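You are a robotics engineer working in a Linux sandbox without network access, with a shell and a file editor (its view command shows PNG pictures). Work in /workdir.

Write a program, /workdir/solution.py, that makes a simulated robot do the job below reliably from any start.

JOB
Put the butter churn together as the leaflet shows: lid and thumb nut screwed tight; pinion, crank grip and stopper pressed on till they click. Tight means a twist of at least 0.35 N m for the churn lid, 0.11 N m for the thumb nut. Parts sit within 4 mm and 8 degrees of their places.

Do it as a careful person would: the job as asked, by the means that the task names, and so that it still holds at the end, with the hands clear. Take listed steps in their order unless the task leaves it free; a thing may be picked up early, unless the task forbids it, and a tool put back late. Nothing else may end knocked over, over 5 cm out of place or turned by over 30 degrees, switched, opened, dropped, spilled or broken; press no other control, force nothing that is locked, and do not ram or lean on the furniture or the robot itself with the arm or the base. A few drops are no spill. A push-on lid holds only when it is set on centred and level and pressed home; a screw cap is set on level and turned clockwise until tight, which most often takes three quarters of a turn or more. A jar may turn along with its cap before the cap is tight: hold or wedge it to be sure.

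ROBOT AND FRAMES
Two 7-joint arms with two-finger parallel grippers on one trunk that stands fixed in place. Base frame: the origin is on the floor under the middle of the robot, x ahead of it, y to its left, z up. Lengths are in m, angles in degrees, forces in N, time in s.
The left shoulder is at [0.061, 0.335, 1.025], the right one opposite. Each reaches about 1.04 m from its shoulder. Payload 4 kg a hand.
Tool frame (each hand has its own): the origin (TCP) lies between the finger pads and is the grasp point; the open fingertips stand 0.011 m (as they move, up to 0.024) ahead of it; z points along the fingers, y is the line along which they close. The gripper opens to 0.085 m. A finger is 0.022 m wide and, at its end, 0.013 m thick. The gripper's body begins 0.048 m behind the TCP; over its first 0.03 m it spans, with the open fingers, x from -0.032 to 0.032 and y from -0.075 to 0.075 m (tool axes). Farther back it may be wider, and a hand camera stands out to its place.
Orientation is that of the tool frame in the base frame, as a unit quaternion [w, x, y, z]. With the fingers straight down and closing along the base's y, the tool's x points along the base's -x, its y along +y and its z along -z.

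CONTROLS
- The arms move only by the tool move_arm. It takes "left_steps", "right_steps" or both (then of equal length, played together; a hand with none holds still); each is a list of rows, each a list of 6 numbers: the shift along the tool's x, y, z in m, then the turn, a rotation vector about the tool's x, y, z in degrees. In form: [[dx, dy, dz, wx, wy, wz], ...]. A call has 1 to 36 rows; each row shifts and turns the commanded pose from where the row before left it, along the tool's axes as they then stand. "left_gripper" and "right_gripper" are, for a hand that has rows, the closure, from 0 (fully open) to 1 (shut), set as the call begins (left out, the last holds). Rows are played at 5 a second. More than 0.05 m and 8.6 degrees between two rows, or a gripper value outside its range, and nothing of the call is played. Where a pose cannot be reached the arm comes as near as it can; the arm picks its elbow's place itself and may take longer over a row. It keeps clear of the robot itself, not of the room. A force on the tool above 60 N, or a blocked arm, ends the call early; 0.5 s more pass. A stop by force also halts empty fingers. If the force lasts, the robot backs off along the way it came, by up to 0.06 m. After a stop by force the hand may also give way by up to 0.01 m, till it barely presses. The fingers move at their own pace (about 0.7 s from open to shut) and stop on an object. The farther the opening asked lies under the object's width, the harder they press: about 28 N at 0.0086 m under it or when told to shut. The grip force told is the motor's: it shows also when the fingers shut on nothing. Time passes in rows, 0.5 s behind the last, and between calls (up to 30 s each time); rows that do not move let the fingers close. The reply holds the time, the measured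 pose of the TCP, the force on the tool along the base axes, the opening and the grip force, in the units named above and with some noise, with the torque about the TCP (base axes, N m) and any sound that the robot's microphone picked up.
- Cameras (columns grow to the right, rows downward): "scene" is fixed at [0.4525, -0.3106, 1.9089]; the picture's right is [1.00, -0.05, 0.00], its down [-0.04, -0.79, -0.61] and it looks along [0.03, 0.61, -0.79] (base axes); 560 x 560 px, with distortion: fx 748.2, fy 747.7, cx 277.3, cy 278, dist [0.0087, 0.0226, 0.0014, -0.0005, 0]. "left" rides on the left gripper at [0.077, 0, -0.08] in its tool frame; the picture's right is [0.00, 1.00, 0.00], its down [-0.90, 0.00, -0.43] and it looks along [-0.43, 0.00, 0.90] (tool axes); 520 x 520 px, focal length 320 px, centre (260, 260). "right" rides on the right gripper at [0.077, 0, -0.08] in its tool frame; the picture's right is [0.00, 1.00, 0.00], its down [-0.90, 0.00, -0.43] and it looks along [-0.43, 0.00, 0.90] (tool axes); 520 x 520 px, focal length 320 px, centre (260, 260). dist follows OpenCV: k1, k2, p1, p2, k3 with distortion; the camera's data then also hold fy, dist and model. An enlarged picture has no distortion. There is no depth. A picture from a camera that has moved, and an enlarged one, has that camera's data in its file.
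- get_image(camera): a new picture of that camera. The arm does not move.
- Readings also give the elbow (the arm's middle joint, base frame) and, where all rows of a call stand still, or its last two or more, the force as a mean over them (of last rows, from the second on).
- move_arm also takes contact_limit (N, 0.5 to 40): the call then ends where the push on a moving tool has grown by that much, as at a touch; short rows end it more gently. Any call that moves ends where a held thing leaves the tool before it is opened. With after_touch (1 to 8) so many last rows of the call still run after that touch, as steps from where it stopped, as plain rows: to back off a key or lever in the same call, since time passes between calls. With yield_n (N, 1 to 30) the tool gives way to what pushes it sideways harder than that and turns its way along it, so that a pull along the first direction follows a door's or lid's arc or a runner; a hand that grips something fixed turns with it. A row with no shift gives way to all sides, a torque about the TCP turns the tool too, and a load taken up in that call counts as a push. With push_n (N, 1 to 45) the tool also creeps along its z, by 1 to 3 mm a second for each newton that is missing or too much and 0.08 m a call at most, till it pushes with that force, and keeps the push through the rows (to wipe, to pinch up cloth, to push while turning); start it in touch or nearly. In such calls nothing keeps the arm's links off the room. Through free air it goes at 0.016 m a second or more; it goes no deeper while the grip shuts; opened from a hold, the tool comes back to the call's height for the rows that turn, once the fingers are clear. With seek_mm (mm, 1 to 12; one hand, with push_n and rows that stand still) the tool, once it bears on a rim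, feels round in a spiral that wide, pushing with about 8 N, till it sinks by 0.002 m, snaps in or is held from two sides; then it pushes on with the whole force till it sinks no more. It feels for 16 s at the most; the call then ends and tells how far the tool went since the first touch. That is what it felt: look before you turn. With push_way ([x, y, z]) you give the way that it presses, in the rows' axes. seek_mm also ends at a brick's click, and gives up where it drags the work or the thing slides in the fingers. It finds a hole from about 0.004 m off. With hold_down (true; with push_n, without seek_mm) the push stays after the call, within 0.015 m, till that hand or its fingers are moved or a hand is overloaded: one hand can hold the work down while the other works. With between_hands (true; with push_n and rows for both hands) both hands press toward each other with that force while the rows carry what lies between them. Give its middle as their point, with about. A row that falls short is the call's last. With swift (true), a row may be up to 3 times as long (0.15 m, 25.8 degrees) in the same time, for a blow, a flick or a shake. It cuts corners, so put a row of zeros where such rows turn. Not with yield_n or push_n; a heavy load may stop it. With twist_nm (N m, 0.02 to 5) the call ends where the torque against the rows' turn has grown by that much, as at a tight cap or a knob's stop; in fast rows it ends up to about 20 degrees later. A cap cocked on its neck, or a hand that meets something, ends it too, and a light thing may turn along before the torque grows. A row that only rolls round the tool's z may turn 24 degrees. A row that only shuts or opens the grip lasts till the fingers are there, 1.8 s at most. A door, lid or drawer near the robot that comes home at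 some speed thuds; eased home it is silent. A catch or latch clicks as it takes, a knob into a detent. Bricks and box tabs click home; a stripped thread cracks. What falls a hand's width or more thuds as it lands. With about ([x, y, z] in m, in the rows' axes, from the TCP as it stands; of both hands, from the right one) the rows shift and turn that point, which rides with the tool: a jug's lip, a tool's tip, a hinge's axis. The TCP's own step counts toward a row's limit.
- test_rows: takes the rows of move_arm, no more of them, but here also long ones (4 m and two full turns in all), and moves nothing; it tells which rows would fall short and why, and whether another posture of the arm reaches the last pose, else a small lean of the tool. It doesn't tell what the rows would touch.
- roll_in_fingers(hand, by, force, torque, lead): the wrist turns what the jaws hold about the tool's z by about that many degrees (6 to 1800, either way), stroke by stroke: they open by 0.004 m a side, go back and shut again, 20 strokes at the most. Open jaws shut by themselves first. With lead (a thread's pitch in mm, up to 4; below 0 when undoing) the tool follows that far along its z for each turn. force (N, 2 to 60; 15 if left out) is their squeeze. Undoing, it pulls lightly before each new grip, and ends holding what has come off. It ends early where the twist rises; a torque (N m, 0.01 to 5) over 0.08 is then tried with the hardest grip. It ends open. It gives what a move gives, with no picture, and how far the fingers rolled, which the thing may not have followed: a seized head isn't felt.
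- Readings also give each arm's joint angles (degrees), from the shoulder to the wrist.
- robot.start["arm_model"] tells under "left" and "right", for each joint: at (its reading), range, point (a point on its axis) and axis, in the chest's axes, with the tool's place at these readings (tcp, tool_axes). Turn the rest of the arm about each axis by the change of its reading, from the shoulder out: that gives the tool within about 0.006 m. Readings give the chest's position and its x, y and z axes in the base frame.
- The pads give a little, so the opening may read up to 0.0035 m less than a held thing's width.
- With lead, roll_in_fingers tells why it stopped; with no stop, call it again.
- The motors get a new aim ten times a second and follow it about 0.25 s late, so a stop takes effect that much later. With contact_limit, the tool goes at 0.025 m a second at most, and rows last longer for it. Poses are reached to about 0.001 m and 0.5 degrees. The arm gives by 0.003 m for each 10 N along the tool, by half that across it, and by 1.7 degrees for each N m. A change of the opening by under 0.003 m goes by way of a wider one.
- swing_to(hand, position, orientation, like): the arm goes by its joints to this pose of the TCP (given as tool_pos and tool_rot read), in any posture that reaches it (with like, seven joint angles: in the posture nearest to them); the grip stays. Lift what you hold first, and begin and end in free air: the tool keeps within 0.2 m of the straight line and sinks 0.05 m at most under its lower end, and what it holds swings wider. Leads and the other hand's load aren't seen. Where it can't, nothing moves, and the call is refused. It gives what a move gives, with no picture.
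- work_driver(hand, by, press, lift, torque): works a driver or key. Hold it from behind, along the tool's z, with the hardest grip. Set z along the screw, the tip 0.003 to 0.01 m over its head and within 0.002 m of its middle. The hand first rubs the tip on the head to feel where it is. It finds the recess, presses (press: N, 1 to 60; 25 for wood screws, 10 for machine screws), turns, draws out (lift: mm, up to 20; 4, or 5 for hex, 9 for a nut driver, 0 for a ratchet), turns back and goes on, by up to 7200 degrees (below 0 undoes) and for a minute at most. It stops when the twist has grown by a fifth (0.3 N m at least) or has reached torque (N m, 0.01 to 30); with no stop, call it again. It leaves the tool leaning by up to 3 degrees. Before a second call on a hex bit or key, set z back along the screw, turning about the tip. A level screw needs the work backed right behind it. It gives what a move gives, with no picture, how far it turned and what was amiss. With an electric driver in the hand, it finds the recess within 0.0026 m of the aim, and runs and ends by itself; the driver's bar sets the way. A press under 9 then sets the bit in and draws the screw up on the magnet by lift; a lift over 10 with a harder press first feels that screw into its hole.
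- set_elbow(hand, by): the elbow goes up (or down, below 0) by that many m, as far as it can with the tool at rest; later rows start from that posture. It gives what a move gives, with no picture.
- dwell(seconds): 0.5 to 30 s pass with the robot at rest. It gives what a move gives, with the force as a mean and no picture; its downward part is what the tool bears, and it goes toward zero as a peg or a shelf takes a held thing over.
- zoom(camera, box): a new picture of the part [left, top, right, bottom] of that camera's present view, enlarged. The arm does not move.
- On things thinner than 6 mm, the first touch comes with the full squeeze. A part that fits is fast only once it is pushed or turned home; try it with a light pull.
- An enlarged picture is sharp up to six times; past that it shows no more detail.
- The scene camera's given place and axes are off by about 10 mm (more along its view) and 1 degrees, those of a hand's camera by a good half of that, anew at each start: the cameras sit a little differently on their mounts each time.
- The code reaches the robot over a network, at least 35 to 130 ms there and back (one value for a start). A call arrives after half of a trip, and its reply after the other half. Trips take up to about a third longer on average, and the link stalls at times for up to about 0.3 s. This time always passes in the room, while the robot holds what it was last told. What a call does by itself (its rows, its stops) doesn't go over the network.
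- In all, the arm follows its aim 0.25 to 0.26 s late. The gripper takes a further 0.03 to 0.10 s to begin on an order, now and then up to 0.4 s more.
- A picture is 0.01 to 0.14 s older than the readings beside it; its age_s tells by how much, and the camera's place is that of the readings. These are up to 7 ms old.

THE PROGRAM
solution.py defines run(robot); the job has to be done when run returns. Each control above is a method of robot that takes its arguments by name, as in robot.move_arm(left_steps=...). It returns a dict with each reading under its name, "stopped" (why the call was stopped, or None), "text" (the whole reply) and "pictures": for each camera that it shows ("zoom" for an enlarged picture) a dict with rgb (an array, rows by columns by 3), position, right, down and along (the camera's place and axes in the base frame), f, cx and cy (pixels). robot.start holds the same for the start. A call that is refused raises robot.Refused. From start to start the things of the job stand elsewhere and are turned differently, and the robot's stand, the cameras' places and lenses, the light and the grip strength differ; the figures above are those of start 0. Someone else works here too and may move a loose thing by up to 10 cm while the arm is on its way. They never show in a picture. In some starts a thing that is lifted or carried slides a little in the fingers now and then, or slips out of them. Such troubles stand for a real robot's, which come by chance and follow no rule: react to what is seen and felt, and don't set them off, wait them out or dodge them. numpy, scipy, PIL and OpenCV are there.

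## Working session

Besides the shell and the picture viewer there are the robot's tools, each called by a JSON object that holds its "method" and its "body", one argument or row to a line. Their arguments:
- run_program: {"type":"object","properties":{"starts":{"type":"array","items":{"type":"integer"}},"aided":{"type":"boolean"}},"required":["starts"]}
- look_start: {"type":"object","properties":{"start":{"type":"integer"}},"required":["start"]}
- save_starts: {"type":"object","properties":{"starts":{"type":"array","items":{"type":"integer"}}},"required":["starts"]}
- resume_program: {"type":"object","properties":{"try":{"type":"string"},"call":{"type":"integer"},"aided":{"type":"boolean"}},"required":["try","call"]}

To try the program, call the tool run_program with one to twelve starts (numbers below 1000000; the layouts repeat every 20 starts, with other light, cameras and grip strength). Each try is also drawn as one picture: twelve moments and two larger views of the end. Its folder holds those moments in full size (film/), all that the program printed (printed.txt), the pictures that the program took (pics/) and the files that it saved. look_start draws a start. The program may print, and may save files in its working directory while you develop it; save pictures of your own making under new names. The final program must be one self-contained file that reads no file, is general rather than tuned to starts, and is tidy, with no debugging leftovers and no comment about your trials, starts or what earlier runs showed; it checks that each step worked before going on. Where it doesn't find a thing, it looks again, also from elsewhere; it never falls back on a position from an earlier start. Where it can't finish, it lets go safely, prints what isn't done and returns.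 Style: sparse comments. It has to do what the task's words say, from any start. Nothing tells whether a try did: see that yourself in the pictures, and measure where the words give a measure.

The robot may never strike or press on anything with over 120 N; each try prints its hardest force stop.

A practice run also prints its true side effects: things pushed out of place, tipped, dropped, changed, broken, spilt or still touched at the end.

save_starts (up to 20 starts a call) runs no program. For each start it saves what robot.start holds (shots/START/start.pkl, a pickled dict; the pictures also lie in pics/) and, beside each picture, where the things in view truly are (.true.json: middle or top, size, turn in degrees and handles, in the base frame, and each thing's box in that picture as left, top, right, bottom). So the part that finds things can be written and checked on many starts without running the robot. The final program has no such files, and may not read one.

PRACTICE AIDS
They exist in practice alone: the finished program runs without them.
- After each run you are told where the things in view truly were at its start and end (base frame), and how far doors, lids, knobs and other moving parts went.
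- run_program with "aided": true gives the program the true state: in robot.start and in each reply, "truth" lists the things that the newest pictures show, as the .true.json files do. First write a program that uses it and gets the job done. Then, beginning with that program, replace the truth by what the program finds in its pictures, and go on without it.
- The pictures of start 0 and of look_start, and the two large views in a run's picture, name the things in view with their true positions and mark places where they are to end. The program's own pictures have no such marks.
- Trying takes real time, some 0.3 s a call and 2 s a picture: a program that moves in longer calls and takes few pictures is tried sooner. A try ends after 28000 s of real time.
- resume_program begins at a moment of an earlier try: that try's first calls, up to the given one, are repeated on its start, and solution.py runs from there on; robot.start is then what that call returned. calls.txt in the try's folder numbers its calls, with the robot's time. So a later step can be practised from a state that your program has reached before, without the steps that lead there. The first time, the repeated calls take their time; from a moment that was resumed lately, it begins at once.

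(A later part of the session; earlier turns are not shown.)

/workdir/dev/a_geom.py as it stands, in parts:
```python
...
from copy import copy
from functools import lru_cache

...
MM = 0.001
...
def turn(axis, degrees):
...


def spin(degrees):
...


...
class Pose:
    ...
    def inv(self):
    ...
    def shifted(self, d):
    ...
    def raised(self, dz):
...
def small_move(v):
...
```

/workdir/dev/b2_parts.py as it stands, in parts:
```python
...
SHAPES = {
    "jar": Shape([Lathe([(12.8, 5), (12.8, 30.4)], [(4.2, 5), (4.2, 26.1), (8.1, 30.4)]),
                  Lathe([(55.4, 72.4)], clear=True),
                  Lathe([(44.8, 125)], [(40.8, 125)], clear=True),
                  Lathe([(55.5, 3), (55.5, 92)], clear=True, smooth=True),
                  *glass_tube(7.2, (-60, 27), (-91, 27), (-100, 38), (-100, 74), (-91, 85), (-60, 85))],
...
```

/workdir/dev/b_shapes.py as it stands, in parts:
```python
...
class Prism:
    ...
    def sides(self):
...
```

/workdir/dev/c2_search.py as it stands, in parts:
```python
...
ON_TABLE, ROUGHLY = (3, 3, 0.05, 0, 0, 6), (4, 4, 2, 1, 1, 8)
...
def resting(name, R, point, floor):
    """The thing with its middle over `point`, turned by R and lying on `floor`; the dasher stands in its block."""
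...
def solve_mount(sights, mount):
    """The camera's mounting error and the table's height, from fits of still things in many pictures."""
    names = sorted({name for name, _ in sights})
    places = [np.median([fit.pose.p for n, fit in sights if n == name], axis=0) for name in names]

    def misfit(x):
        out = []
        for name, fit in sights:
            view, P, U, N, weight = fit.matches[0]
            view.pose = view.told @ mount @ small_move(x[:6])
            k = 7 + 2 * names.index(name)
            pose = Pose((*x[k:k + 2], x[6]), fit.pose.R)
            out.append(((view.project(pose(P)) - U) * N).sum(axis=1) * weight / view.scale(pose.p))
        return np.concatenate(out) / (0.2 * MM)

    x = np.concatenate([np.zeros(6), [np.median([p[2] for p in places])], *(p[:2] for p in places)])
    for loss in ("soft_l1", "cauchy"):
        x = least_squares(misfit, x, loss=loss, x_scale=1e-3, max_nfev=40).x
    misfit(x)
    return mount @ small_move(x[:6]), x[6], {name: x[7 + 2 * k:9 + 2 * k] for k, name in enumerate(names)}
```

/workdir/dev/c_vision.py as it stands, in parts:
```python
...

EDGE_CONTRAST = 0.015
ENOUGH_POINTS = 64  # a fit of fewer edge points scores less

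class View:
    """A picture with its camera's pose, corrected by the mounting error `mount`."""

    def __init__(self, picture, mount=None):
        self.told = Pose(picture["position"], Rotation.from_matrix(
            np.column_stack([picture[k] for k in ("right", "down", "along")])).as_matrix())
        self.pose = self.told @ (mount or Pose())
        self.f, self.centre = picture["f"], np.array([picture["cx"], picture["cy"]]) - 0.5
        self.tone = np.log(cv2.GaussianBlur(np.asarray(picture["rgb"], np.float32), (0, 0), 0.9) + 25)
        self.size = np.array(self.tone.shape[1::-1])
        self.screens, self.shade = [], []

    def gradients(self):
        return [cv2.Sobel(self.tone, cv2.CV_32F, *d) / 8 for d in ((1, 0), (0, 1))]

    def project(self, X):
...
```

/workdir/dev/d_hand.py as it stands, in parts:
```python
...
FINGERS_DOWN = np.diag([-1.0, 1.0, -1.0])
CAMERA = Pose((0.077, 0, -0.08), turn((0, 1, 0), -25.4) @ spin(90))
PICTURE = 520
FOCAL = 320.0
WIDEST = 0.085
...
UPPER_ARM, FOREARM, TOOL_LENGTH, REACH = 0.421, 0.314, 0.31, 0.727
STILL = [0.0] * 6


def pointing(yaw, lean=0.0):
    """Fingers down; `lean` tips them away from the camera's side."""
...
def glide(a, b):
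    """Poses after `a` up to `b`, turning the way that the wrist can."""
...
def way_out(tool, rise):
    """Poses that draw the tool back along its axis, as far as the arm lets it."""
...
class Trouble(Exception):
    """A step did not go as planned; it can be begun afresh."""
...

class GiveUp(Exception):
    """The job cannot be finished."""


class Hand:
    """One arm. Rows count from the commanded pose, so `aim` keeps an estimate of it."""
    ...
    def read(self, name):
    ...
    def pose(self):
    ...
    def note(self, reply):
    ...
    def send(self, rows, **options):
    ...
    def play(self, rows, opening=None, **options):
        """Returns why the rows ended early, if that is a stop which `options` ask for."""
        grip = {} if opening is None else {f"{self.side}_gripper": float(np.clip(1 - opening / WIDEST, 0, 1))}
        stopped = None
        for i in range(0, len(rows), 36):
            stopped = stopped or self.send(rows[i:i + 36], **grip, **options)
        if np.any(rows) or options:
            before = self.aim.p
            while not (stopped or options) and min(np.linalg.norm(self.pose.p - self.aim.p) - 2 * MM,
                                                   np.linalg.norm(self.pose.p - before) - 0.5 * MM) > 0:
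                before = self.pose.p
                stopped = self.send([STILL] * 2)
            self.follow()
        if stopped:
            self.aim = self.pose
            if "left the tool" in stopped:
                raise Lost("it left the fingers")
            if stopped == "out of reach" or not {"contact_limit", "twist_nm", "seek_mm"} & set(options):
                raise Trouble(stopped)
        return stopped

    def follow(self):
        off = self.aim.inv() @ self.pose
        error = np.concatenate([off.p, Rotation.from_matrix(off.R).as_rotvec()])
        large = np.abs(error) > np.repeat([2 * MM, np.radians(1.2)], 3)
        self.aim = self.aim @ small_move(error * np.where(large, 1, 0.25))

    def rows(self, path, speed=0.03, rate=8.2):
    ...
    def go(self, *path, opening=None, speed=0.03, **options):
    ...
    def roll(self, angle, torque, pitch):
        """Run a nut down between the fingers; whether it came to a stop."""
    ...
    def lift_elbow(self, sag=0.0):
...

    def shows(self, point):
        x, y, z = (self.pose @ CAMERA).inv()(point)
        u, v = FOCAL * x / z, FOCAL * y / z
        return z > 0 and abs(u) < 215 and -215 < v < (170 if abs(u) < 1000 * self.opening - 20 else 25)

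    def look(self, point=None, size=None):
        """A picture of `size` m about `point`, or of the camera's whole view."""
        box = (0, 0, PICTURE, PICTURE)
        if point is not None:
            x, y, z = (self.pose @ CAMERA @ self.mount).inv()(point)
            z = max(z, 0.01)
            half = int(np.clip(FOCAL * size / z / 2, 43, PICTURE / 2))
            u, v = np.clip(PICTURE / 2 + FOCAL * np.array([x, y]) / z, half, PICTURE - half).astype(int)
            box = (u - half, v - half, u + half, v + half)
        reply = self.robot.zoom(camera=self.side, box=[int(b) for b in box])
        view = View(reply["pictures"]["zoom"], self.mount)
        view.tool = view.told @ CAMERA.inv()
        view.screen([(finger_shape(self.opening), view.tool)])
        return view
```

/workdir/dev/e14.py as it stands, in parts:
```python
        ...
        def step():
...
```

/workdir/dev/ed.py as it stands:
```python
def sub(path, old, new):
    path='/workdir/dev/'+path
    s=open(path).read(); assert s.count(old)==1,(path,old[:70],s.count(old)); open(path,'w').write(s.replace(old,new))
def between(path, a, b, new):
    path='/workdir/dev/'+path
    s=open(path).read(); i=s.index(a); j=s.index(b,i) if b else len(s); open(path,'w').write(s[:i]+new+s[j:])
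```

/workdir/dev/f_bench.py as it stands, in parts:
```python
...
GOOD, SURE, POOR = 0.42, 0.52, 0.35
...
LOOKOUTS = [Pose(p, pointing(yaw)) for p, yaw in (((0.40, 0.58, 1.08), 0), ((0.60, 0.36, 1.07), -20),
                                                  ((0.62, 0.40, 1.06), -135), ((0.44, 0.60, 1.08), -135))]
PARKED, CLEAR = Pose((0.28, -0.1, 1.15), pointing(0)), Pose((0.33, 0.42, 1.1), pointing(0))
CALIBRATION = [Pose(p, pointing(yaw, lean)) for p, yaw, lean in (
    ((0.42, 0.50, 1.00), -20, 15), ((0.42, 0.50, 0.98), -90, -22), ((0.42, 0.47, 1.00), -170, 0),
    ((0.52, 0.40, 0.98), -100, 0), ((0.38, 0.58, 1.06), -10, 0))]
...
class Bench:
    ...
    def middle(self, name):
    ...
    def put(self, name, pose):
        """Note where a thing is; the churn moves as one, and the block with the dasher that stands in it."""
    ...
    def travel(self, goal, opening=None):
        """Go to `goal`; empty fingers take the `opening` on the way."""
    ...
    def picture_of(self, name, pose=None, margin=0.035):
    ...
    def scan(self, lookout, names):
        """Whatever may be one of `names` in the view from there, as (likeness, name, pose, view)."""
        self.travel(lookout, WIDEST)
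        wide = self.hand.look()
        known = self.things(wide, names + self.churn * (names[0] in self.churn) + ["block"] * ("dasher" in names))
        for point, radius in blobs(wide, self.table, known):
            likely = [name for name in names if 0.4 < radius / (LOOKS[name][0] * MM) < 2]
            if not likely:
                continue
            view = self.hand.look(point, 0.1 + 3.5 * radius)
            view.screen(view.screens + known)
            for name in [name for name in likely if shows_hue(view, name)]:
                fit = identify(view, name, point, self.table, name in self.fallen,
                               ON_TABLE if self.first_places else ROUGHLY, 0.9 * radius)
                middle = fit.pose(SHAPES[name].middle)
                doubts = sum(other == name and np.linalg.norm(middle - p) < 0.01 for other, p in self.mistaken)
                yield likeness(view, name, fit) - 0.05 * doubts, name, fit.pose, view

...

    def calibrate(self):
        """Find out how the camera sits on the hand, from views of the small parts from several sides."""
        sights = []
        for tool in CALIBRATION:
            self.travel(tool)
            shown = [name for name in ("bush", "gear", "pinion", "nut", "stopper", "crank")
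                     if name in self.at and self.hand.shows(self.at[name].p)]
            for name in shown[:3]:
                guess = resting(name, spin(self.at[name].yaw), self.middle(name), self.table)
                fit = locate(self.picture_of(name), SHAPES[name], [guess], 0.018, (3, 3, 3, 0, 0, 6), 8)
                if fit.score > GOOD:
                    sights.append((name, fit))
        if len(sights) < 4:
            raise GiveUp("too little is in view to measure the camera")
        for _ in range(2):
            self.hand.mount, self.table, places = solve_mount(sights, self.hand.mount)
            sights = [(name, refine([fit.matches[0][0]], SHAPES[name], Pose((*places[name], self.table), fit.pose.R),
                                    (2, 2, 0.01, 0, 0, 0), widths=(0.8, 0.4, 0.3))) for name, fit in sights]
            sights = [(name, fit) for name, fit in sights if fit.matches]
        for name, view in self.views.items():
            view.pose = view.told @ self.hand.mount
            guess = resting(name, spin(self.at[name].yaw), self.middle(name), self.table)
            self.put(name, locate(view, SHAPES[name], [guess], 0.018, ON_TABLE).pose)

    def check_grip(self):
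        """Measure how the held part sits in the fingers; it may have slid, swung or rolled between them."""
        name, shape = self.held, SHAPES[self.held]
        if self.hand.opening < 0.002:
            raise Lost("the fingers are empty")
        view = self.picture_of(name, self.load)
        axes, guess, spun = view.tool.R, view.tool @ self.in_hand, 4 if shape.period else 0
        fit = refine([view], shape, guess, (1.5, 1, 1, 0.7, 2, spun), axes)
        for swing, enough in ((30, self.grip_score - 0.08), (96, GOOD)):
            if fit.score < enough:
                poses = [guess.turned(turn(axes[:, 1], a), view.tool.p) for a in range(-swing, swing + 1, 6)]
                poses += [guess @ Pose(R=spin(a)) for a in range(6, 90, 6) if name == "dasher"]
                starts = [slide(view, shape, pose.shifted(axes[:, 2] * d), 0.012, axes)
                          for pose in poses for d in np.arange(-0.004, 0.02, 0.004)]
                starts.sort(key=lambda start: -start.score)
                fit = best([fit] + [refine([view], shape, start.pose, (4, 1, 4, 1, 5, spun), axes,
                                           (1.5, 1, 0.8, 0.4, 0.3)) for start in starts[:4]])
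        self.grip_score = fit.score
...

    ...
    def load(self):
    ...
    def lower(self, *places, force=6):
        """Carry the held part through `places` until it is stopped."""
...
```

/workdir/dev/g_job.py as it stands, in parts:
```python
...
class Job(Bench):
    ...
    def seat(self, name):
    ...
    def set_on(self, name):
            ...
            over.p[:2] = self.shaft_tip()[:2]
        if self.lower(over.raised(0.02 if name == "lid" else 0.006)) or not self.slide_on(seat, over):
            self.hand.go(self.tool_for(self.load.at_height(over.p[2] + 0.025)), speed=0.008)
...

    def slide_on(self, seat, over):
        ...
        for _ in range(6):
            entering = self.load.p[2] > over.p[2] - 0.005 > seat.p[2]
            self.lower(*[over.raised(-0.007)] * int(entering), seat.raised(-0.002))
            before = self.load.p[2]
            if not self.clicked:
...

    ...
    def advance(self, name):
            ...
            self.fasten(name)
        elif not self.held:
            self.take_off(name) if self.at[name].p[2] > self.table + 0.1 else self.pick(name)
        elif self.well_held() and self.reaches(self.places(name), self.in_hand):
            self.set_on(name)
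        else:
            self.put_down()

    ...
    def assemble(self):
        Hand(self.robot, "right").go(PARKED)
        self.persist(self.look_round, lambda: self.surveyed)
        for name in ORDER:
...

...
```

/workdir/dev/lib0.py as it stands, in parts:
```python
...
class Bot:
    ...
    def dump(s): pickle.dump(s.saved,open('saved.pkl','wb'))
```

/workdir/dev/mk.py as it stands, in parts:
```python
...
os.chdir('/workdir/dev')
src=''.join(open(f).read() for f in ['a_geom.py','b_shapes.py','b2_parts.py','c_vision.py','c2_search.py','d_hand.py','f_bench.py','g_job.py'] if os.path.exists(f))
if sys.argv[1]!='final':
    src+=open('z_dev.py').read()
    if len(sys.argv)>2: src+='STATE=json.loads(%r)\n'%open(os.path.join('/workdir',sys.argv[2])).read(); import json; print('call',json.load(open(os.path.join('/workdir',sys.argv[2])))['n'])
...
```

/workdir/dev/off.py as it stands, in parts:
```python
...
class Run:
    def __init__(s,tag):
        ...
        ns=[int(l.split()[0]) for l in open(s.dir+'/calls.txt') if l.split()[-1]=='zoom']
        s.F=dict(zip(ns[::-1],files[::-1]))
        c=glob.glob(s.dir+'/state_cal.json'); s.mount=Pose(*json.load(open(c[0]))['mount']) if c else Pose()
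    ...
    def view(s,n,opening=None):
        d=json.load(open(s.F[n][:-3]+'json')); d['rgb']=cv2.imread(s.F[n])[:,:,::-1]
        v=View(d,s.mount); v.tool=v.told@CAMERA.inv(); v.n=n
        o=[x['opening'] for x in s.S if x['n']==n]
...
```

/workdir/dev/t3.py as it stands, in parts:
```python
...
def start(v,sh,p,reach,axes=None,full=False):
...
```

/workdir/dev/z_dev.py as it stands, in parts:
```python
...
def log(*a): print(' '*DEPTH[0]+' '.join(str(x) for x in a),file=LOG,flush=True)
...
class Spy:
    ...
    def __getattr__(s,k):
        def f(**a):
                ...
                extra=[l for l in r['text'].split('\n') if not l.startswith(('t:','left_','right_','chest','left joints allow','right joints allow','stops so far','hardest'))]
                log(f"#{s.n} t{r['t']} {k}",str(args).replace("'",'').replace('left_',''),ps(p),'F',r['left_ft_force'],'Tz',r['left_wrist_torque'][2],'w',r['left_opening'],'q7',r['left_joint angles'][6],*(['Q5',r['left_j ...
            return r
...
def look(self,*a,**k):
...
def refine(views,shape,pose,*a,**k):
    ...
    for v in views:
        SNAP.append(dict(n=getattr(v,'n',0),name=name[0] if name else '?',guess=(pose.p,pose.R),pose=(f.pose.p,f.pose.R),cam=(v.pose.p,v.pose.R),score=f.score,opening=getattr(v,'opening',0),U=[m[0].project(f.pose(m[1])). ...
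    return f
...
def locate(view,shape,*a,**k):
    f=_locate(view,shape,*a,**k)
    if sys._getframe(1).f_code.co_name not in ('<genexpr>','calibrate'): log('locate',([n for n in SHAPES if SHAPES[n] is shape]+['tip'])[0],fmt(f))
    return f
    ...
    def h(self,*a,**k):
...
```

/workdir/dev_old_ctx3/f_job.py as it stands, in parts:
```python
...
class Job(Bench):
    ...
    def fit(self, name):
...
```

{"method": "save_starts", "body": {
  "starts": [1000,1001,1002,1003,1004,1005,1006,1007,1008,1009,1010,1011,1012,1013,1014,1015,1016,1017,1018,1019]
}}

```text
shots/1000: start.pkl, pics/000_scene.true.json, pics/000_right.true.json, pics/000_left.true.json
shots/1001: start.pkl, pics/000_scene.true.json, pics/000_right.true.json, pics/000_left.true.json
shots/1002: start.pkl, pics/000_scene.true.json, pics/000_right.true.json, pics/000_left.true.json
shots/1003: start.pkl, pics/000_scene.true.json, pics/000_right.true.json, pics/000_left.true.json
shots/1004: start.pkl, pics/000_scene.true.json, pics/000_right.true.json, pics/000_left.true.json
shots/1005: start.pkl, pics/000_scene.true.json, pics/000_right.true.json, pics/000_left.true.json
shots/1006: start.pkl, pics/000_scene.true.json, pics/000_right.true.json, pics/000_left.true.json
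shots/1007: start.pkl, pics/000_scene.true.json, pics/000_right.true.json, pics/000_left.true.json
shots/1008: start.pkl, pics/000_scene.true.json, pics/000_right.true.json, pics/000_left.true.json
shots/1009: start.pkl, pics/000_scene.true.json, pics/000_right.true.json, pics/000_left.true.json
shots/1010: start.pkl, pics/000_scene.true.json, pics/000_right.true.json, pics/000_left.true.json
shots/1011: start.pkl, pics/000_scene.true.json, pics/000_right.true.json, pics/000_left.true.json
shots/1012: start.pkl, pics/000_scene.true.json, pics/000_right.true.json, pics/000_left.true.json
shots/1013: start.pkl, pics/000_scene.true.json, pics/000_right.true.json, pics/000_left.true.json
shots/1014: start.pkl, pics/000_scene.true.json, pics/000_right.true.json, pics/000_left.true.json
shots/1015: start.pkl, pics/000_scene.true.json, pics/000_right.true.json, pics/000_left.true.json
shots/1016: start.pkl, pics/000_scene.true.json, pics/000_right.true.json, pics/000_left.true.json
shots/1017: start.pkl, pics/000_scene.true.json, pics/000_right.true.json, pics/000_left.true.json
shots/1018: start.pkl, pics/000_scene.true.json, pics/000_right.true.json, pics/000_left.true.json
shots/1019: start.pkl, pics/000_scene.true.json, pics/000_right.true.json, pics/000_left.true.json
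```

```bash
cd /workdir; python3 - <<'E'
exec(open('/workdir/dev/off.py').read())
for f in sorted(glob.glob('shots/10[0-9][0-9]/start.pkl'))+['shots/214/start.pkl','shots/14/start.pkl']:
    s=pickle.load(open(f,'rb')); w,x,y,z=s['left_tool_rot']
    tool=Pose(s['left_tool_pos'],Rotation.from_quat([x,y,z,w]).as_matrix())
    d=CAMERA.inv()@tool.inv()@View(s['pictures']['left']).told
    print(f.split('/')[1],(d.p*1e3).round(0)[2],np.round(s['left_tool_pos'],2),np.round(s['left_joint angles']).astype(int),np.round(s['left_elbow'],2),'R',np.round(s['right_tool_pos'],2),np.round(s['right_joint angles'][:3]).astype(int))
print(s['left_tool_rot'])
R=Run('051_start219'); prev=None; out=[]
for n in sorted(R.F)[:70]:
    p=np.array(json.load(open(R.F[n][:-3]+'json'))['position'])
    if n-1 in R.F: out.append(np.linalg.norm(p-first)*1e3)
    else: first=p
print(np.round(out,1))
E
rm -rf shots/10??/pics; grep -o "#[0-9]* t[0-9.]* \|q7.*" runs/051_start214/log.txt | paste - - | head -5 | cut -c1-100
```

```text
1000 -1.0 [0.37 0.57 1.11] [ -22   12   21   82   -4   87 -138] [0.14 0.36 1.44] R [0.37 0.03 1.03] [49 24  0]
1001 -1.0 [0.35 0.54 1.02] [ -16    8   23  103   -3   70 -140] [0.12 0.35 1.44] R [0.37 0.07 1.06] [52 27  0]
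1002 -0.0 [0.44 0.54 1.05] [  -3   19   36   85  -11   79 -140] [0.2  0.35 1.42] R [0.37 0.04 1.1 ] [50 24  0]
1003 0.0 [0.43 0.53 1.12] [   4   18   48   76  -13   92 -138] [0.19 0.33 1.42] R [0.38 0.01 1.01] [46 22 -1]
1004 1.0 [0.36 0.52 1.07] [  -9    7   27   96   -3   79 -144] [0.11 0.34 1.44] R [0.38 0.02 1.07] [48 22  1]
1005 -0.0 [0.52 0.56 1.03] [  -4   32   39   71  -20   84 -139] [0.28 0.36 1.38] R [0.37 0.07 0.99] [54 29  3]
1006 -0.0 [0.34 0.52 1.05] [ -14    4   22  101   -2   75 -143] [0.09 0.34 1.44] R [0.37 0.04 0.99] [49 27 -2]
1007 -1.0 [0.42 0.52 1.11] [  -8   13   27   81   -6   87 -145] [0.16 0.35 1.43] R [0.37 0.05 0.99] [49 27 -2]
1008 -0.0 [0.34 0.5  1.04] [ -13    3   20  104   -1   73 -147] [0.08 0.34 1.45] R [0.38 0.01 1.12] [50 21  4]
1009 -1.0 [0.51 0.55 1.01] [  -4   31   38   76  -19   79 -139] [0.28 0.35 1.38] R [0.38 0.03 1.08] [49 23  2]
1010 -0.0 [0.47 0.59 1.06] [  -9   26   39   74  -16   85 -134] [0.25 0.37 1.4 ] R [0.37 0.04 1.06] [50 24  1]
1011 0.0 [0.38 0.54 1.1 ] [ -10   10   29   86   -5   85 -141] [0.14 0.35 1.44] R [0.37 0.05 1.04] [50 26  0]
1012 -0.0 [0.46 0.49 1.11] [  11   19   50   77  -15   90 -143] [0.2  0.31 1.42] R [0.38 0.02 1.02] [48 23  0]
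1013 -0.0 [0.39 0.47 1.11] [   1    5   26   89   -2   86 -154] [0.1  0.33 1.44] R [0.37 0.07 0.99] [54 29  3]
1014 -1.0 [0.45 0.6  1.03] [ -16   25   29   79  -12   79 -135] [0.23 0.38 1.4 ] R [0.38 0.03 1.04] [49 24  0]
1015 -1.0 [0.49 0.61 1.04] [ -16   30   30   71  -14   83 -136] [0.26 0.39 1.39] R [0.37 0.07 1.02] [52 28  1]
1016 0.0 [0.44 0.53 1.05] [  -2   19   36   86  -11   79 -141] [0.2  0.34 1.42] R [0.38 0.01 1.08] [47 21  0]
1017 -1.0 [0.34 0.51 1.11] [ -20    2   15   93   -1   85 -146] [0.08 0.34 1.44] R [0.38 0.03 1.04] [49 23  2]
1018 0.0 [0.41 0.47 1.08] [  20   12   52   92  -10   81 -146] [0.15 0.3  1.43] R [0.38 0.02 1.04] [48 23  0]
1019 -0.0 [0.42 0.46 1.12] [  30   15   67   83  -14   91 -143] [0.16 0.28 1.43] R [0.37 0.07 0.99] [52 29  1]
214 0.0 [0.32 0.44 1.1 ] [-118  -20  -68   99  -19   89 -128] [0.12 0.19 1.42] R [0.38 0.   1.04] [46 21 -1]
14 -0.0 [0.39 0.56 1.02] [ -15   15   26   96   -7   71 -138] [0.16 0.36 1.43] R [0.37 0.03 0.99] [49 26  0]
[0.001, 0.0, 1.0, 0.0]
[0.1 0.1 0.1 0.1 0.1 0.1 0.1 0.1 0.1 0.1 0.1 0.1 0.1 0.1 0.1 0.1 0.1 0.1 0.  0.1 0.1 0.  0.  0.  0.  0.  0.1 0.1 0.1 0.1 0.1 0.1 0.1 0.1 0.  0.  0.1 0.1]
#1 t2.2 	q7 -127.8 el [0.12, 0.19, 1.42]
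#2 t4.6 	q7 -113.2 el [0.27, 0.29, 1.39]
#20 t24.0 	q7 -130.8 el [0.33, 0.21, 1.33]
#27 t32.8 	q7 -19.9 el [0.33, 0.27, 1.34]
#32 t36.0 	q7 27.8 el [0.35, 0.3, 1.32] left hand out of reach, approached as far as the arm can: ro
```

```bash
cd /workdir && head -14 dev/a_geom.py && grep -n "View(" dev/*.py | grep -v "^dev/\(cal\|final\|t[0-9]\|e[0-9]\)" | head; python3 - <<'E'
exec(open('/workdir/dev/ed.py').read())
sub('c_vision.py','''    """A picture with its camera's pose, corrected by the mounting error `mount`."""

    def __init__(self, picture, mount=None):
        self.told = Pose(picture["position"], Rotation.from_matrix(
            np.column_stack([picture[k] for k in ("right", "down", "along")])).as_matrix())
        self.pose = self.told @ (mount or Pose())
''','''    """A hand camera's picture, taken with the TCP at `tcp`; its pose is corrected by the mounting error `mount`."""

    def __init__(self, picture, tcp, mount):
        axes = Rotation.from_matrix(np.column_stack([picture[k] for k in ("right", "down", "along")])).as_matrix()
        self.tool = Pose(tcp, axes @ CAMERA.R.T)
        self.told = self.tool @ CAMERA
        self.pose = self.told @ mount
''')
sub('c_vision.py','EDGE_CONTRAST = 0.015\n','CAMERA = Pose((0.077, 0, -0.08), turn((0, 1, 0), -25.47) @ spin(90))\nEDGE_CONTRAST = 0.015\n')
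sub('d_hand.py','CAMERA = Pose((0.077, 0, -0.08), turn((0, 1, 0), -25.4) @ spin(90))\n','')
sub('d_hand.py','''        view = View(reply["pictures"]["zoom"], self.mount)
        view.tool = view.told @ CAMERA.inv()
''','''        view = View(reply["pictures"]["zoom"], self.pose.p, self.mount)
''')
sub('d_hand.py','''class GiveUp(Exception):''','''class OutOfReach(Trouble):
    """The arm came only as near as it could."""


class GiveUp(Exception):''')
sub('d_hand.py','''            if stopped == "out of reach" or not {"contact_limit", "twist_nm", "seek_mm"} & set(options):
''','''            if stopped == "out of reach":
                raise OutOfReach(stopped)
            if not {"contact_limit", "twist_nm", "seek_mm"} & set(options):
''')
sub('d_hand.py','''    def shows(self, point):''','''    def untwist(self, tool):
        """A shoulder that stands the wrong way round soon meets its stop; swing to `tool` in the usual posture."""
        if abs(self.read("joint angles")[0]) > 100:
            self.go(*way_out(self.aim, tool.p[2] - self.aim.p[2]))
            self.note(self.robot.swing_to(hand=self.side, position=tool.p.tolist(), like=USUAL_POSTURE,
                                          orientation=np.roll(Rotation.from_matrix(tool.R).as_quat(), 1).tolist()))
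            self.aim = self.pose

    def shows(self, point):''')
sub('d_hand.py','STILL = [0.0] * 6\n','USUAL_POSTURE = [-35, 15, 0, 85, 0, 80, -145]\nSTILL = [0.0] * 6\n')
sub('f_bench.py','''        self.travel(lookout, WIDEST)
        wide = self.hand.look()
''','''        with suppress(OutOfReach):
            self.travel(lookout, WIDEST)
        wide = self.hand.look()
''')
between('f_bench.py','    def calibrate(self):','    def check_grip(self):','''    def relocate(self, name, view, freedom):
        view.pose = view.told @ self.hand.mount
        guess = resting(name, spin(self.at[name].yaw), self.middle(name), self.table)
        return locate(view, SHAPES[name], [guess], 0.02, freedom, 8)

    def calibrate(self):
        """Find out how the camera sits on the hand, from views of the small parts from several sides."""
        pictures = []
        for tool in CALIBRATION:
            with suppress(OutOfReach):
                self.travel(tool)
            shown = [name for name in ("bush", "gear", "pinion", "nut", "stopper", "crank")
                     if name in self.at and self.hand.shows(self.at[name].p)]
            pictures += [(name, self.picture_of(name)) for name in shown[:3]]
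        for freedom in ((8, 8, 12, 0, 0, 6), (3, 3, 2, 0, 0, 6)):
            sights = [(name, self.relocate(name, view, freedom)) for name, view in pictures]
            sights = [(name, fit) for name, fit in sights if fit.score > GOOD]
            if len(sights) < 4:
                raise Trouble("too little is in view to measure the camera")
            self.hand.mount, self.table = solve_mount(sights, self.hand.mount)
        for name, view in self.views.items():
            self.put(name, self.relocate(name, view, ON_TABLE).pose)

''')
sub('c2_search.py','''    misfit(x)
    return mount @ small_move(x[:6]), x[6], {name: x[7 + 2 * k:9 + 2 * k] for k, name in enumerate(names)}
''','''    return mount @ small_move(x[:6]), x[6]
''')
sub('g_job.py','''            try:
                step()
''','''            try:
                if not self.held:
                    self.hand.untwist(LOOKOUTS[0])
                step()
''')
sub('g_job.py','''        Hand(self.robot, "right").go(PARKED)
''','''        with suppress(Trouble):
            Hand(self.robot, "right").go(PARKED)
''')
sub('a_geom.py','from functools import','from contextlib import suppress\nfrom functools import')
sub('off.py',"v=View(d,s.mount); v.tool=v.told@CAMERA.inv(); v.n=n","v=View(d,np.zeros(3),s.mount); v=View(d,s.P.get(n,np.array(d['position'])-v.told.p),s.mount); v.n=n")
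sub('off.py',"        s.F=dict(","        s.P={x['n']:x['tcp'] for x in s.S if 'tcp' in x}\n        s.F=dict(")
sub('z_dev.py',"cam=(v.pose.p,v.pose.R),","cam=(v.pose.p,v.pose.R),tcp=v.tool.p,")
sub('z_dev.py',"'q7',r['left_joint angles'][6],","'q7',r['left_joint angles'][6],*(['Q1',r['left_joint angles'][0]] if abs(r['left_joint angles'][0])>80 else []),")
sub('z_dev.py',"not in ('<genexpr>','calibrate')","not in ('<genexpr>','relocate')")
E
cat > dev/e18.py <<'E'
# arm error experiment: exact commanded pose, lateral error at the end of approaches
def run(robot):
    robot=Spy(robot); job=Job(robot); h=job.hand
    Hand(robot,'right').go(PARKED); h.untwist(LOOKOUTS[0])
    h.go(*glide(h.aim,Pose((.5,.5,1.1),pointing(0)))); h.lift_elbow()
    h.follow=lambda:None
    rng=np.random.default_rng(1); rec=[]
    def mv(p,**k):
        rows=h.rows([p],k.pop('speed',0.03)); h.send(rows[:-1]+[.7*rows[-1],.3*rows[-1],STILL],**k)
        e=h.pose.p-h.aim.p; rec.append((h.aim.p,h.aim.R,h.pose.p,h.pose.R,h.read('joint angles'))); return e
    def dither(a):
        rows=[]; last=np.zeros(3)
        for k,r in enumerate(np.linspace(a,0,9)):
            p=r*np.array([np.cos(k*np.pi/2),np.sin(k*np.pi/2),0]); rows.append([*(p-last),0,0,0]); last=p
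        h.send(rows+[STILL])
    for k in range(24):
        yaw=rng.uniform(-130,-10); T=Pose((.55+rng.uniform(-.04,.04),.5+rng.uniform(-.03,.03),1.03),pointing(yaw))
        off=spin(yaw)[:,0]*.05
        for p in glide(h.aim,T.shifted(off).raised(.07))[2:-1:3]: h.send(h.rows([p]))
        e0=mv(T.shifted(off).raised(.07)); e1=mv(T.raised(.035)); mode=k%3
        e2=mv(T.raised(.012),speed=.005,contact_limit=6); c=e2*[1,1,0]*(mode>0)
        e3=mv(T.raised(.005).shifted(-c),speed=.005,contact_limit=6)-c; c=c+e3*[1,1,0]*(mode>1)
        e4=mv(T.shifted(-c),speed=.005,contact_limit=6)-c
        log('ERR',mode,*[np.round(e*1e3,1) for e in (e0,e1,e2,e3,e4)])
    pickle.dump(rec,open('rec.pkl','wb'))
E
python3 dev/mk.py e18.py
```

```text
"""Puts the butter churn together with the left hand, in the leaflet's order."""
from copy import copy
from functools import lru_cache

import cv2
import numpy as np
from scipy.optimize import least_squares
from scipy.spatial.transform import Rotation

MM = 0.001
UP = np.array([0.0, 0.0, 1.0])


# ---------------------------------------------------------------- geometry
dev/d_hand.py:259:        view = View(reply["pictures"]["zoom"], self.mount)
dev/off.py:37:        v=View(d,s.mount); v.tool=v.told@CAMERA.inv(); v.n=n
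dev/off.py:49:    v=View({**p,'rgb':cv2.imdecode(p['rgb'],1)},mount); v.tool=v.told@CAMERA.inv(); v.screen([(finger_shape(0.085),v.tool)]); return v
dev/r201.py:5:    v=View(d,mount); v.tool=v.told@CAMERA.inv(); v.screen([(finger_shape(opening),v.tool)]); return v
```

{"method": "run_program", "body": {
  "starts": [218,214],
  "aided": true
}}

```text
start 218: the program ran to its end; ended at 238 s after 152 calls; force stops 0; side effects: none; picture: runs/054_start218/film.png
truly, at the start (base frame, m): churn jar middle [0.548, 0.502, 0.802], turned -38.0 degrees; churn dasher middle [0.384, 0.6, 0.829], turned 65.0 degrees; shaft bush middle [0.407, 0.444, 0.75], turned 12.0 degrees; drive gear middle [0.226, 0.617, 0.752], turned 68.0 degrees; churn crank middle [0.483, 0.377, 0.756], turned -32.0 degrees; churn lid middle [0.699, 0.403, 0.782], turned -30.0 degrees; pinion gear middle [0.302, 0.521, 0.75], turned 12.0 degrees; thumb nut middle [0.664, 0.303, 0.751], turned 52.0 degrees; crank grip middle [0.574, 0.263, 0.762], turned 67.0 degrees; stopper middle [0.41, 0.691, 0.754], turned 70.0 degrees; dasher block middle [0.384, 0.6, 0.754], turned 65.0 degrees
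truly, at the end (base frame, m): churn jar middle [0.548, 0.502, 0.802], turned -38.0 degrees; churn dasher middle [0.384, 0.6, 0.829], turned 65.0 degrees; shaft bush middle [0.407, 0.444, 0.75], turned 12.0 degrees; drive gear middle [0.226, 0.617, 0.752], turned 68.0 degrees; churn crank middle [0.483, 0.377, 0.756], turned -32.0 degrees; churn lid middle [0.699, 0.403, 0.782], turned -30.0 degrees; pinion gear middle [0.302, 0.521, 0.75], turned 12.0 degrees; thumb nut middle [0.664, 0.303, 0.751], turned 52.0 degrees; crank grip middle [0.574, 0.263, 0.762], turned 67.0 degrees; stopper middle [0.41, 0.691, 0.754], turned 70.0 degrees; dasher block middle [0.384, 0.6, 0.754], turned 65.0 degrees; churn leaflet middle [0.811, 0.596, 0.873], turned -51.0 degrees

start 214: the program ran to its end; ended at 243 s after 154 calls; force stops 0; side effects: none; picture: runs/054_start214/film.png
truly, at the start (base frame, m): churn jar middle [0.538, 0.544, 0.802], turned -23.0 degrees; churn dasher middle [0.403, 0.639, 0.829], turned 51.0 degrees; shaft bush middle [0.389, 0.528, 0.75], turned 39.0 degrees; drive gear middle [0.281, 0.589, 0.752], turned 37.0 degrees; churn crank middle [0.481, 0.319, 0.756], turned -32.0 degrees; churn lid middle [0.691, 0.356, 0.782], turned -23.0 degrees; pinion gear middle [0.431, 0.481, 0.75], turned 23.0 degrees; thumb nut middle [0.562, 0.294, 0.751], turned 55.0 degrees; crank grip middle [0.78, 0.287, 0.762], turned 18.0 degrees; stopper middle [0.285, 0.668, 0.754], turned 50.0 degrees; dasher block middle [0.403, 0.639, 0.754], turned 51.0 degrees
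truly, at the end (base frame, m): churn jar middle [0.538, 0.544, 0.802], turned -23.0 degrees; churn dasher middle [0.403, 0.639, 0.829], turned 51.0 degrees; shaft bush middle [0.389, 0.528, 0.75], turned 39.0 degrees; drive gear middle [0.281, 0.589, 0.752], turned 37.0 degrees; churn crank middle [0.481, 0.319, 0.756], turned -32.0 degrees; churn lid middle [0.691, 0.356, 0.782], turned -23.0 degrees; pinion gear middle [0.431, 0.481, 0.75], turned 23.0 degrees; thumb nut middle [0.562, 0.294, 0.751], turned 55.0 degrees; crank grip middle [0.78, 0.287, 0.762], turned 18.0 degrees; stopper middle [0.285, 0.668, 0.754], turned 50.0 degrees; dasher block middle [0.403, 0.639, 0.754], turned 51.0 degrees; churn leaflet middle [0.8, 0.6, 0.873], turned -37.0 degrees
```

```bash
cd /workdir; head -4 runs/054_start214/log.txt | cut -c1-260; grep ERR runs/054_start218/log.txt; python3 - <<'E'
import re,numpy as np
for r in ('054_start218','054_start214'):
    E=np.array([[float(x) for x in re.findall(r'-?[\d.]+',l)] for l in open(f'/workdir/runs/{r}/log.txt') if l.startswith('ERR')])
    for m in range(3):
        e=E[E[:,0]==m,1:].reshape(-1,5,3); print(r,m,'rms lateral',np.sqrt((e[...,:2]**2).sum(2).mean(0)).round(2),'max',np.hypot(e[...,0],e[...,1]).max(0).round(1))
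E
```

```text
#1 t2.2 move_arm {right_steps: 8} (321.4,438.1,1102.3 yaw 0.0 tilt 0.0) F [0.3, 0.0, -0.4] Tz 0.02 w 0.0851 q7 -127.8 Q1 -118.5 el [0.12, 0.19, 1.42]
#2 t3.4 move_arm {steps: 3} (321.4,438.2,1102.3 yaw 0.0 tilt 0.0) F [0.0, 0.8, 0.5] Tz 0.0 w 0.0851 q7 -127.8 Q1 -118.5 el [0.12, 0.19, 1.42]
#3 t7.9 swing_to {hand: left, position: [0.4, 0.58, 1.08], like: [-35, 15, 0, 85, 0, 80, -145], orientation: [0.0, 0.0, 1.0, 0.0]} (399.9,579.6,1079.4 yaw 0.2 tilt 0.1) F [0.8, -0.3, 0.6] Tz 0.0 w 0.0851 q7 -143.8 el [0.15, 0.4, 1.43]
#4 t9.9 move_arm {steps: 7} (499.1,499.2,1100.8 yaw -0.2 tilt 0.2) F [0.3, -0.1, 1.2] Tz -0.02 w 0.0851 q7 -159.3 el [0.2, 0.4, 1.41]
ERR 0 [-0.2 -2.1 -1.1] [ 0.7 -1.9 -0.6] [-1.3 -1.5 -1.4] [-1.1 -2.6 -1.6] [-0.4 -2.2 -2. ]
ERR 1 [ 0.2 -1.5 -2.5] [-1.3 -1.2 -2.9] [-1.3 -1.6 -1.5] [ 0.5  0.1 -0.2] [ 0.6  0.3 -0.7]
ERR 2 [-0.4 -1.8 -2.1] [-0.4 -1.4 -1.1] [-1.3 -1.1 -1.9] [ 1.2 -1.4 -1.7] [ 0.1  0.9 -1.5]
ERR 0 [ 0.3 -0.7 -1.2] [-0.4 -1.  -1.4] [-0.7 -1.6 -1.4] [-0.2 -1.3 -0.8] [-0.9 -1.9 -0.3]
ERR 1 [-1.3 -0.7 -0.7] [-0.5 -1.6 -0.2] [ 0.2 -1.3 -1.5] [-0.3 -0.3 -1.3] [-0.7 -0.4 -1. ]
ERR 2 [-0.3 -1.4 -1. ] [ 0.6 -2.3 -1. ] [ 0.8 -1.1 -0.6] [-1.5 -0.8 -0.5] [-0.   0.2 -1.4]
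ERR 0 [-0.7 -0.7 -0.9] [-0.7 -0.5 -0.1] [ 0.4 -1.3 -1.4] [ 0.2 -1.3 -1.4] [-0.8 -0.7 -1.4]
ERR 1 [ 0.9 -2.4 -1.9] [ 1.2 -0.7 -1.9] [-0.1 -0.1 -1.8] [-0.4 -0.3 -1.8] [ 0.1  0.2 -1.8]
ERR 2 [ 1.  -0.8 -1.4] [ 0.5 -0.8 -1.4] [-0.5 -0.6 -2.3] [ 0.3  0.7 -2.9] [ 0.  -0.9 -2.1]
ERR 0 [-0.2 -0.7 -2. ] [-0.1 -2.6 -2.8] [-0.4 -1.7 -2.8] [-0.3 -1.7 -3.4] [-0.8 -2.  -3.3]
ERR 1 [-0.8  0.1 -1.6] [ 0.7 -0.2 -3.7] [ 0.1 -0.8 -3. ] [ 0.1 -0.5 -2.5] [-0.5 -0.7 -2. ]
ERR 2 [-0.4 -1.5 -1.6] [-0.2 -0.9 -2.4] [-1.3 -0.5 -2.4] [ 0.5 -1.  -3.5] [ 0.6  0.6 -2.4]
ERR 0 [-0.4 -1.8 -3.6] [ 0.4 -2.5 -4.5] [ 1.2 -1.  -3.7] [ 0.  -1.8 -3.9] [-0.1 -1.5 -3.8]
ERR 1 [-1.9 -1.7 -3.8] [-0.7 -1.1 -4.1] [-0.  -1.1 -3.5] [ 0.4 -0.5 -3.8] [-0.4 -0.3 -2.6]
ERR 2 [-0.6 -1.8 -4. ] [-1.4 -0.6 -3.9] [ 0.3 -1.4 -4.3] [-0.  -0.1 -4.3] [-1.2  0.4 -4.1]
ERR 0 [-0.8 -3.5 -5. ] [ 0.2 -1.  -2.9] [-0.9 -1.7 -4.2] [-0.5 -1.8 -4.7] [-0.7 -1.6 -5.2]
ERR 1 [-0.4 -0.5 -4.9] [ 0.1 -0.6 -4.3] [-0.7 -1.1 -5.3] [-0.1  0.2 -4.8] [ 0.3  0.1 -5. ]
ERR 2 [ 0.4  0.5 -4.9] [-1.4 -0.6 -4.3] [-0.4 -1.2 -5.2] [ 0.3  1.3 -4.8] [-0.3 -0.4 -3.8]
ERR 0 [-0.4 -0.9 -5.2] [-0.2 -1.2 -5.2] [-0.6 -0.2 -5.2] [-0.6 -1.  -5.4] [-0.3 -1.  -5.1]
ERR 1 [-0.3 -1.3 -4.7] [-1.  -1.1 -4.6] [-0.7 -0.7 -5.4] [ 0.2  0.8 -5.8] [ 0.4 -0.6 -5.6]
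ERR 2 [-1.8 -0.9 -4.4] [-1.1 -1.  -6.4] [ 0.1 -0.7 -6.5] [-0.9 -0.8 -5. ] [-0.8  0.6 -4.8]
ERR 0 [-0.7 -1.2 -6.9] [-0.3 -0.7 -6.8] [-1.5 -0.2 -6.2] [-1.  -0.9 -6. ] [-0.6 -1.8 -7.1]
ERR 1 [-1.2 -1.2 -5.3] [-1.8 -2.1 -5.1] [-1.5 -1.  -5.3] [ 1.2 -1.2 -6.5] [ 0.1  0.9 -7.3]
ERR 2 [-0.3  0.4 -5.4] [-1.5 -1.2 -7.2] [-1.7 -1.3 -7. ] [ 0.8  0.6 -6. ] [ 0.1 -0.6 -5.6]
054_start218 0 rms lateral [1.79 1.67 1.61 1.74 1.77] max [3.6 2.6 2.  2.8 2.2]
054_start218 1 rms lateral [1.71 1.59 1.31 0.79 0.67] max [2.6 2.8 2.1 1.7 0.9]
054_start218 2 rms lateral [1.49 1.58 1.42 1.24 0.84] max [2.  2.4 2.1 1.8 1.3]
054_start214 0 rms lateral [1.86 1.74 1.66 1.7  1.68] max [2.9 2.4 2.2 2.3 2.3]
054_start214 1 rms lateral [1.66 1.76 1.65 0.68 0.9 ] max [2.7 2.5 2.2 1.1 1.3]
054_start214 2 rms lateral [1.49 1.68 1.69 0.44 0.67] max [2.2 2.6 2.4 0.9 0.9]
```

```bash
cd /workdir && python3 - <<'E'
exec(open('/workdir/dev/ed.py').read())
sub('d_hand.py','''        large = np.abs(error) > np.repeat([2 * MM, np.radians(1.2)], 3)
        self.aim = self.aim @ small_move(error * np.where(large, 1, 0.25))
''','''        scatter = np.repeat([1.5 * MM, np.radians(0.8)], 3)
        self.aim = self.aim @ small_move(error - 0.65 * np.clip(error, -scatter, scatter))
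''')
sub('g_job.py','''            entering = self.load.p[2] > over.p[2] - 0.005 > seat.p[2]
            self.lower(*[over.raised(-0.007)] * int(entering), seat.raised(-0.002))
''','''            entry = [over.raised(h) for h in (0.003, -0.007) if self.load.p[2] > over.p[2] + h + 0.002 > seat.p[2]]
            self.lower(*entry, seat.raised(-0.002))
''')
sub('g_job.py','over.raised(0.02 if name == "lid" else 0.006)','over.raised(0.02 if name == "lid" else 0.008)')
E
python3 dev/mk.py e0.py; rm -rf runs/05[0-4]*/pics
```

```text
(no output)
```

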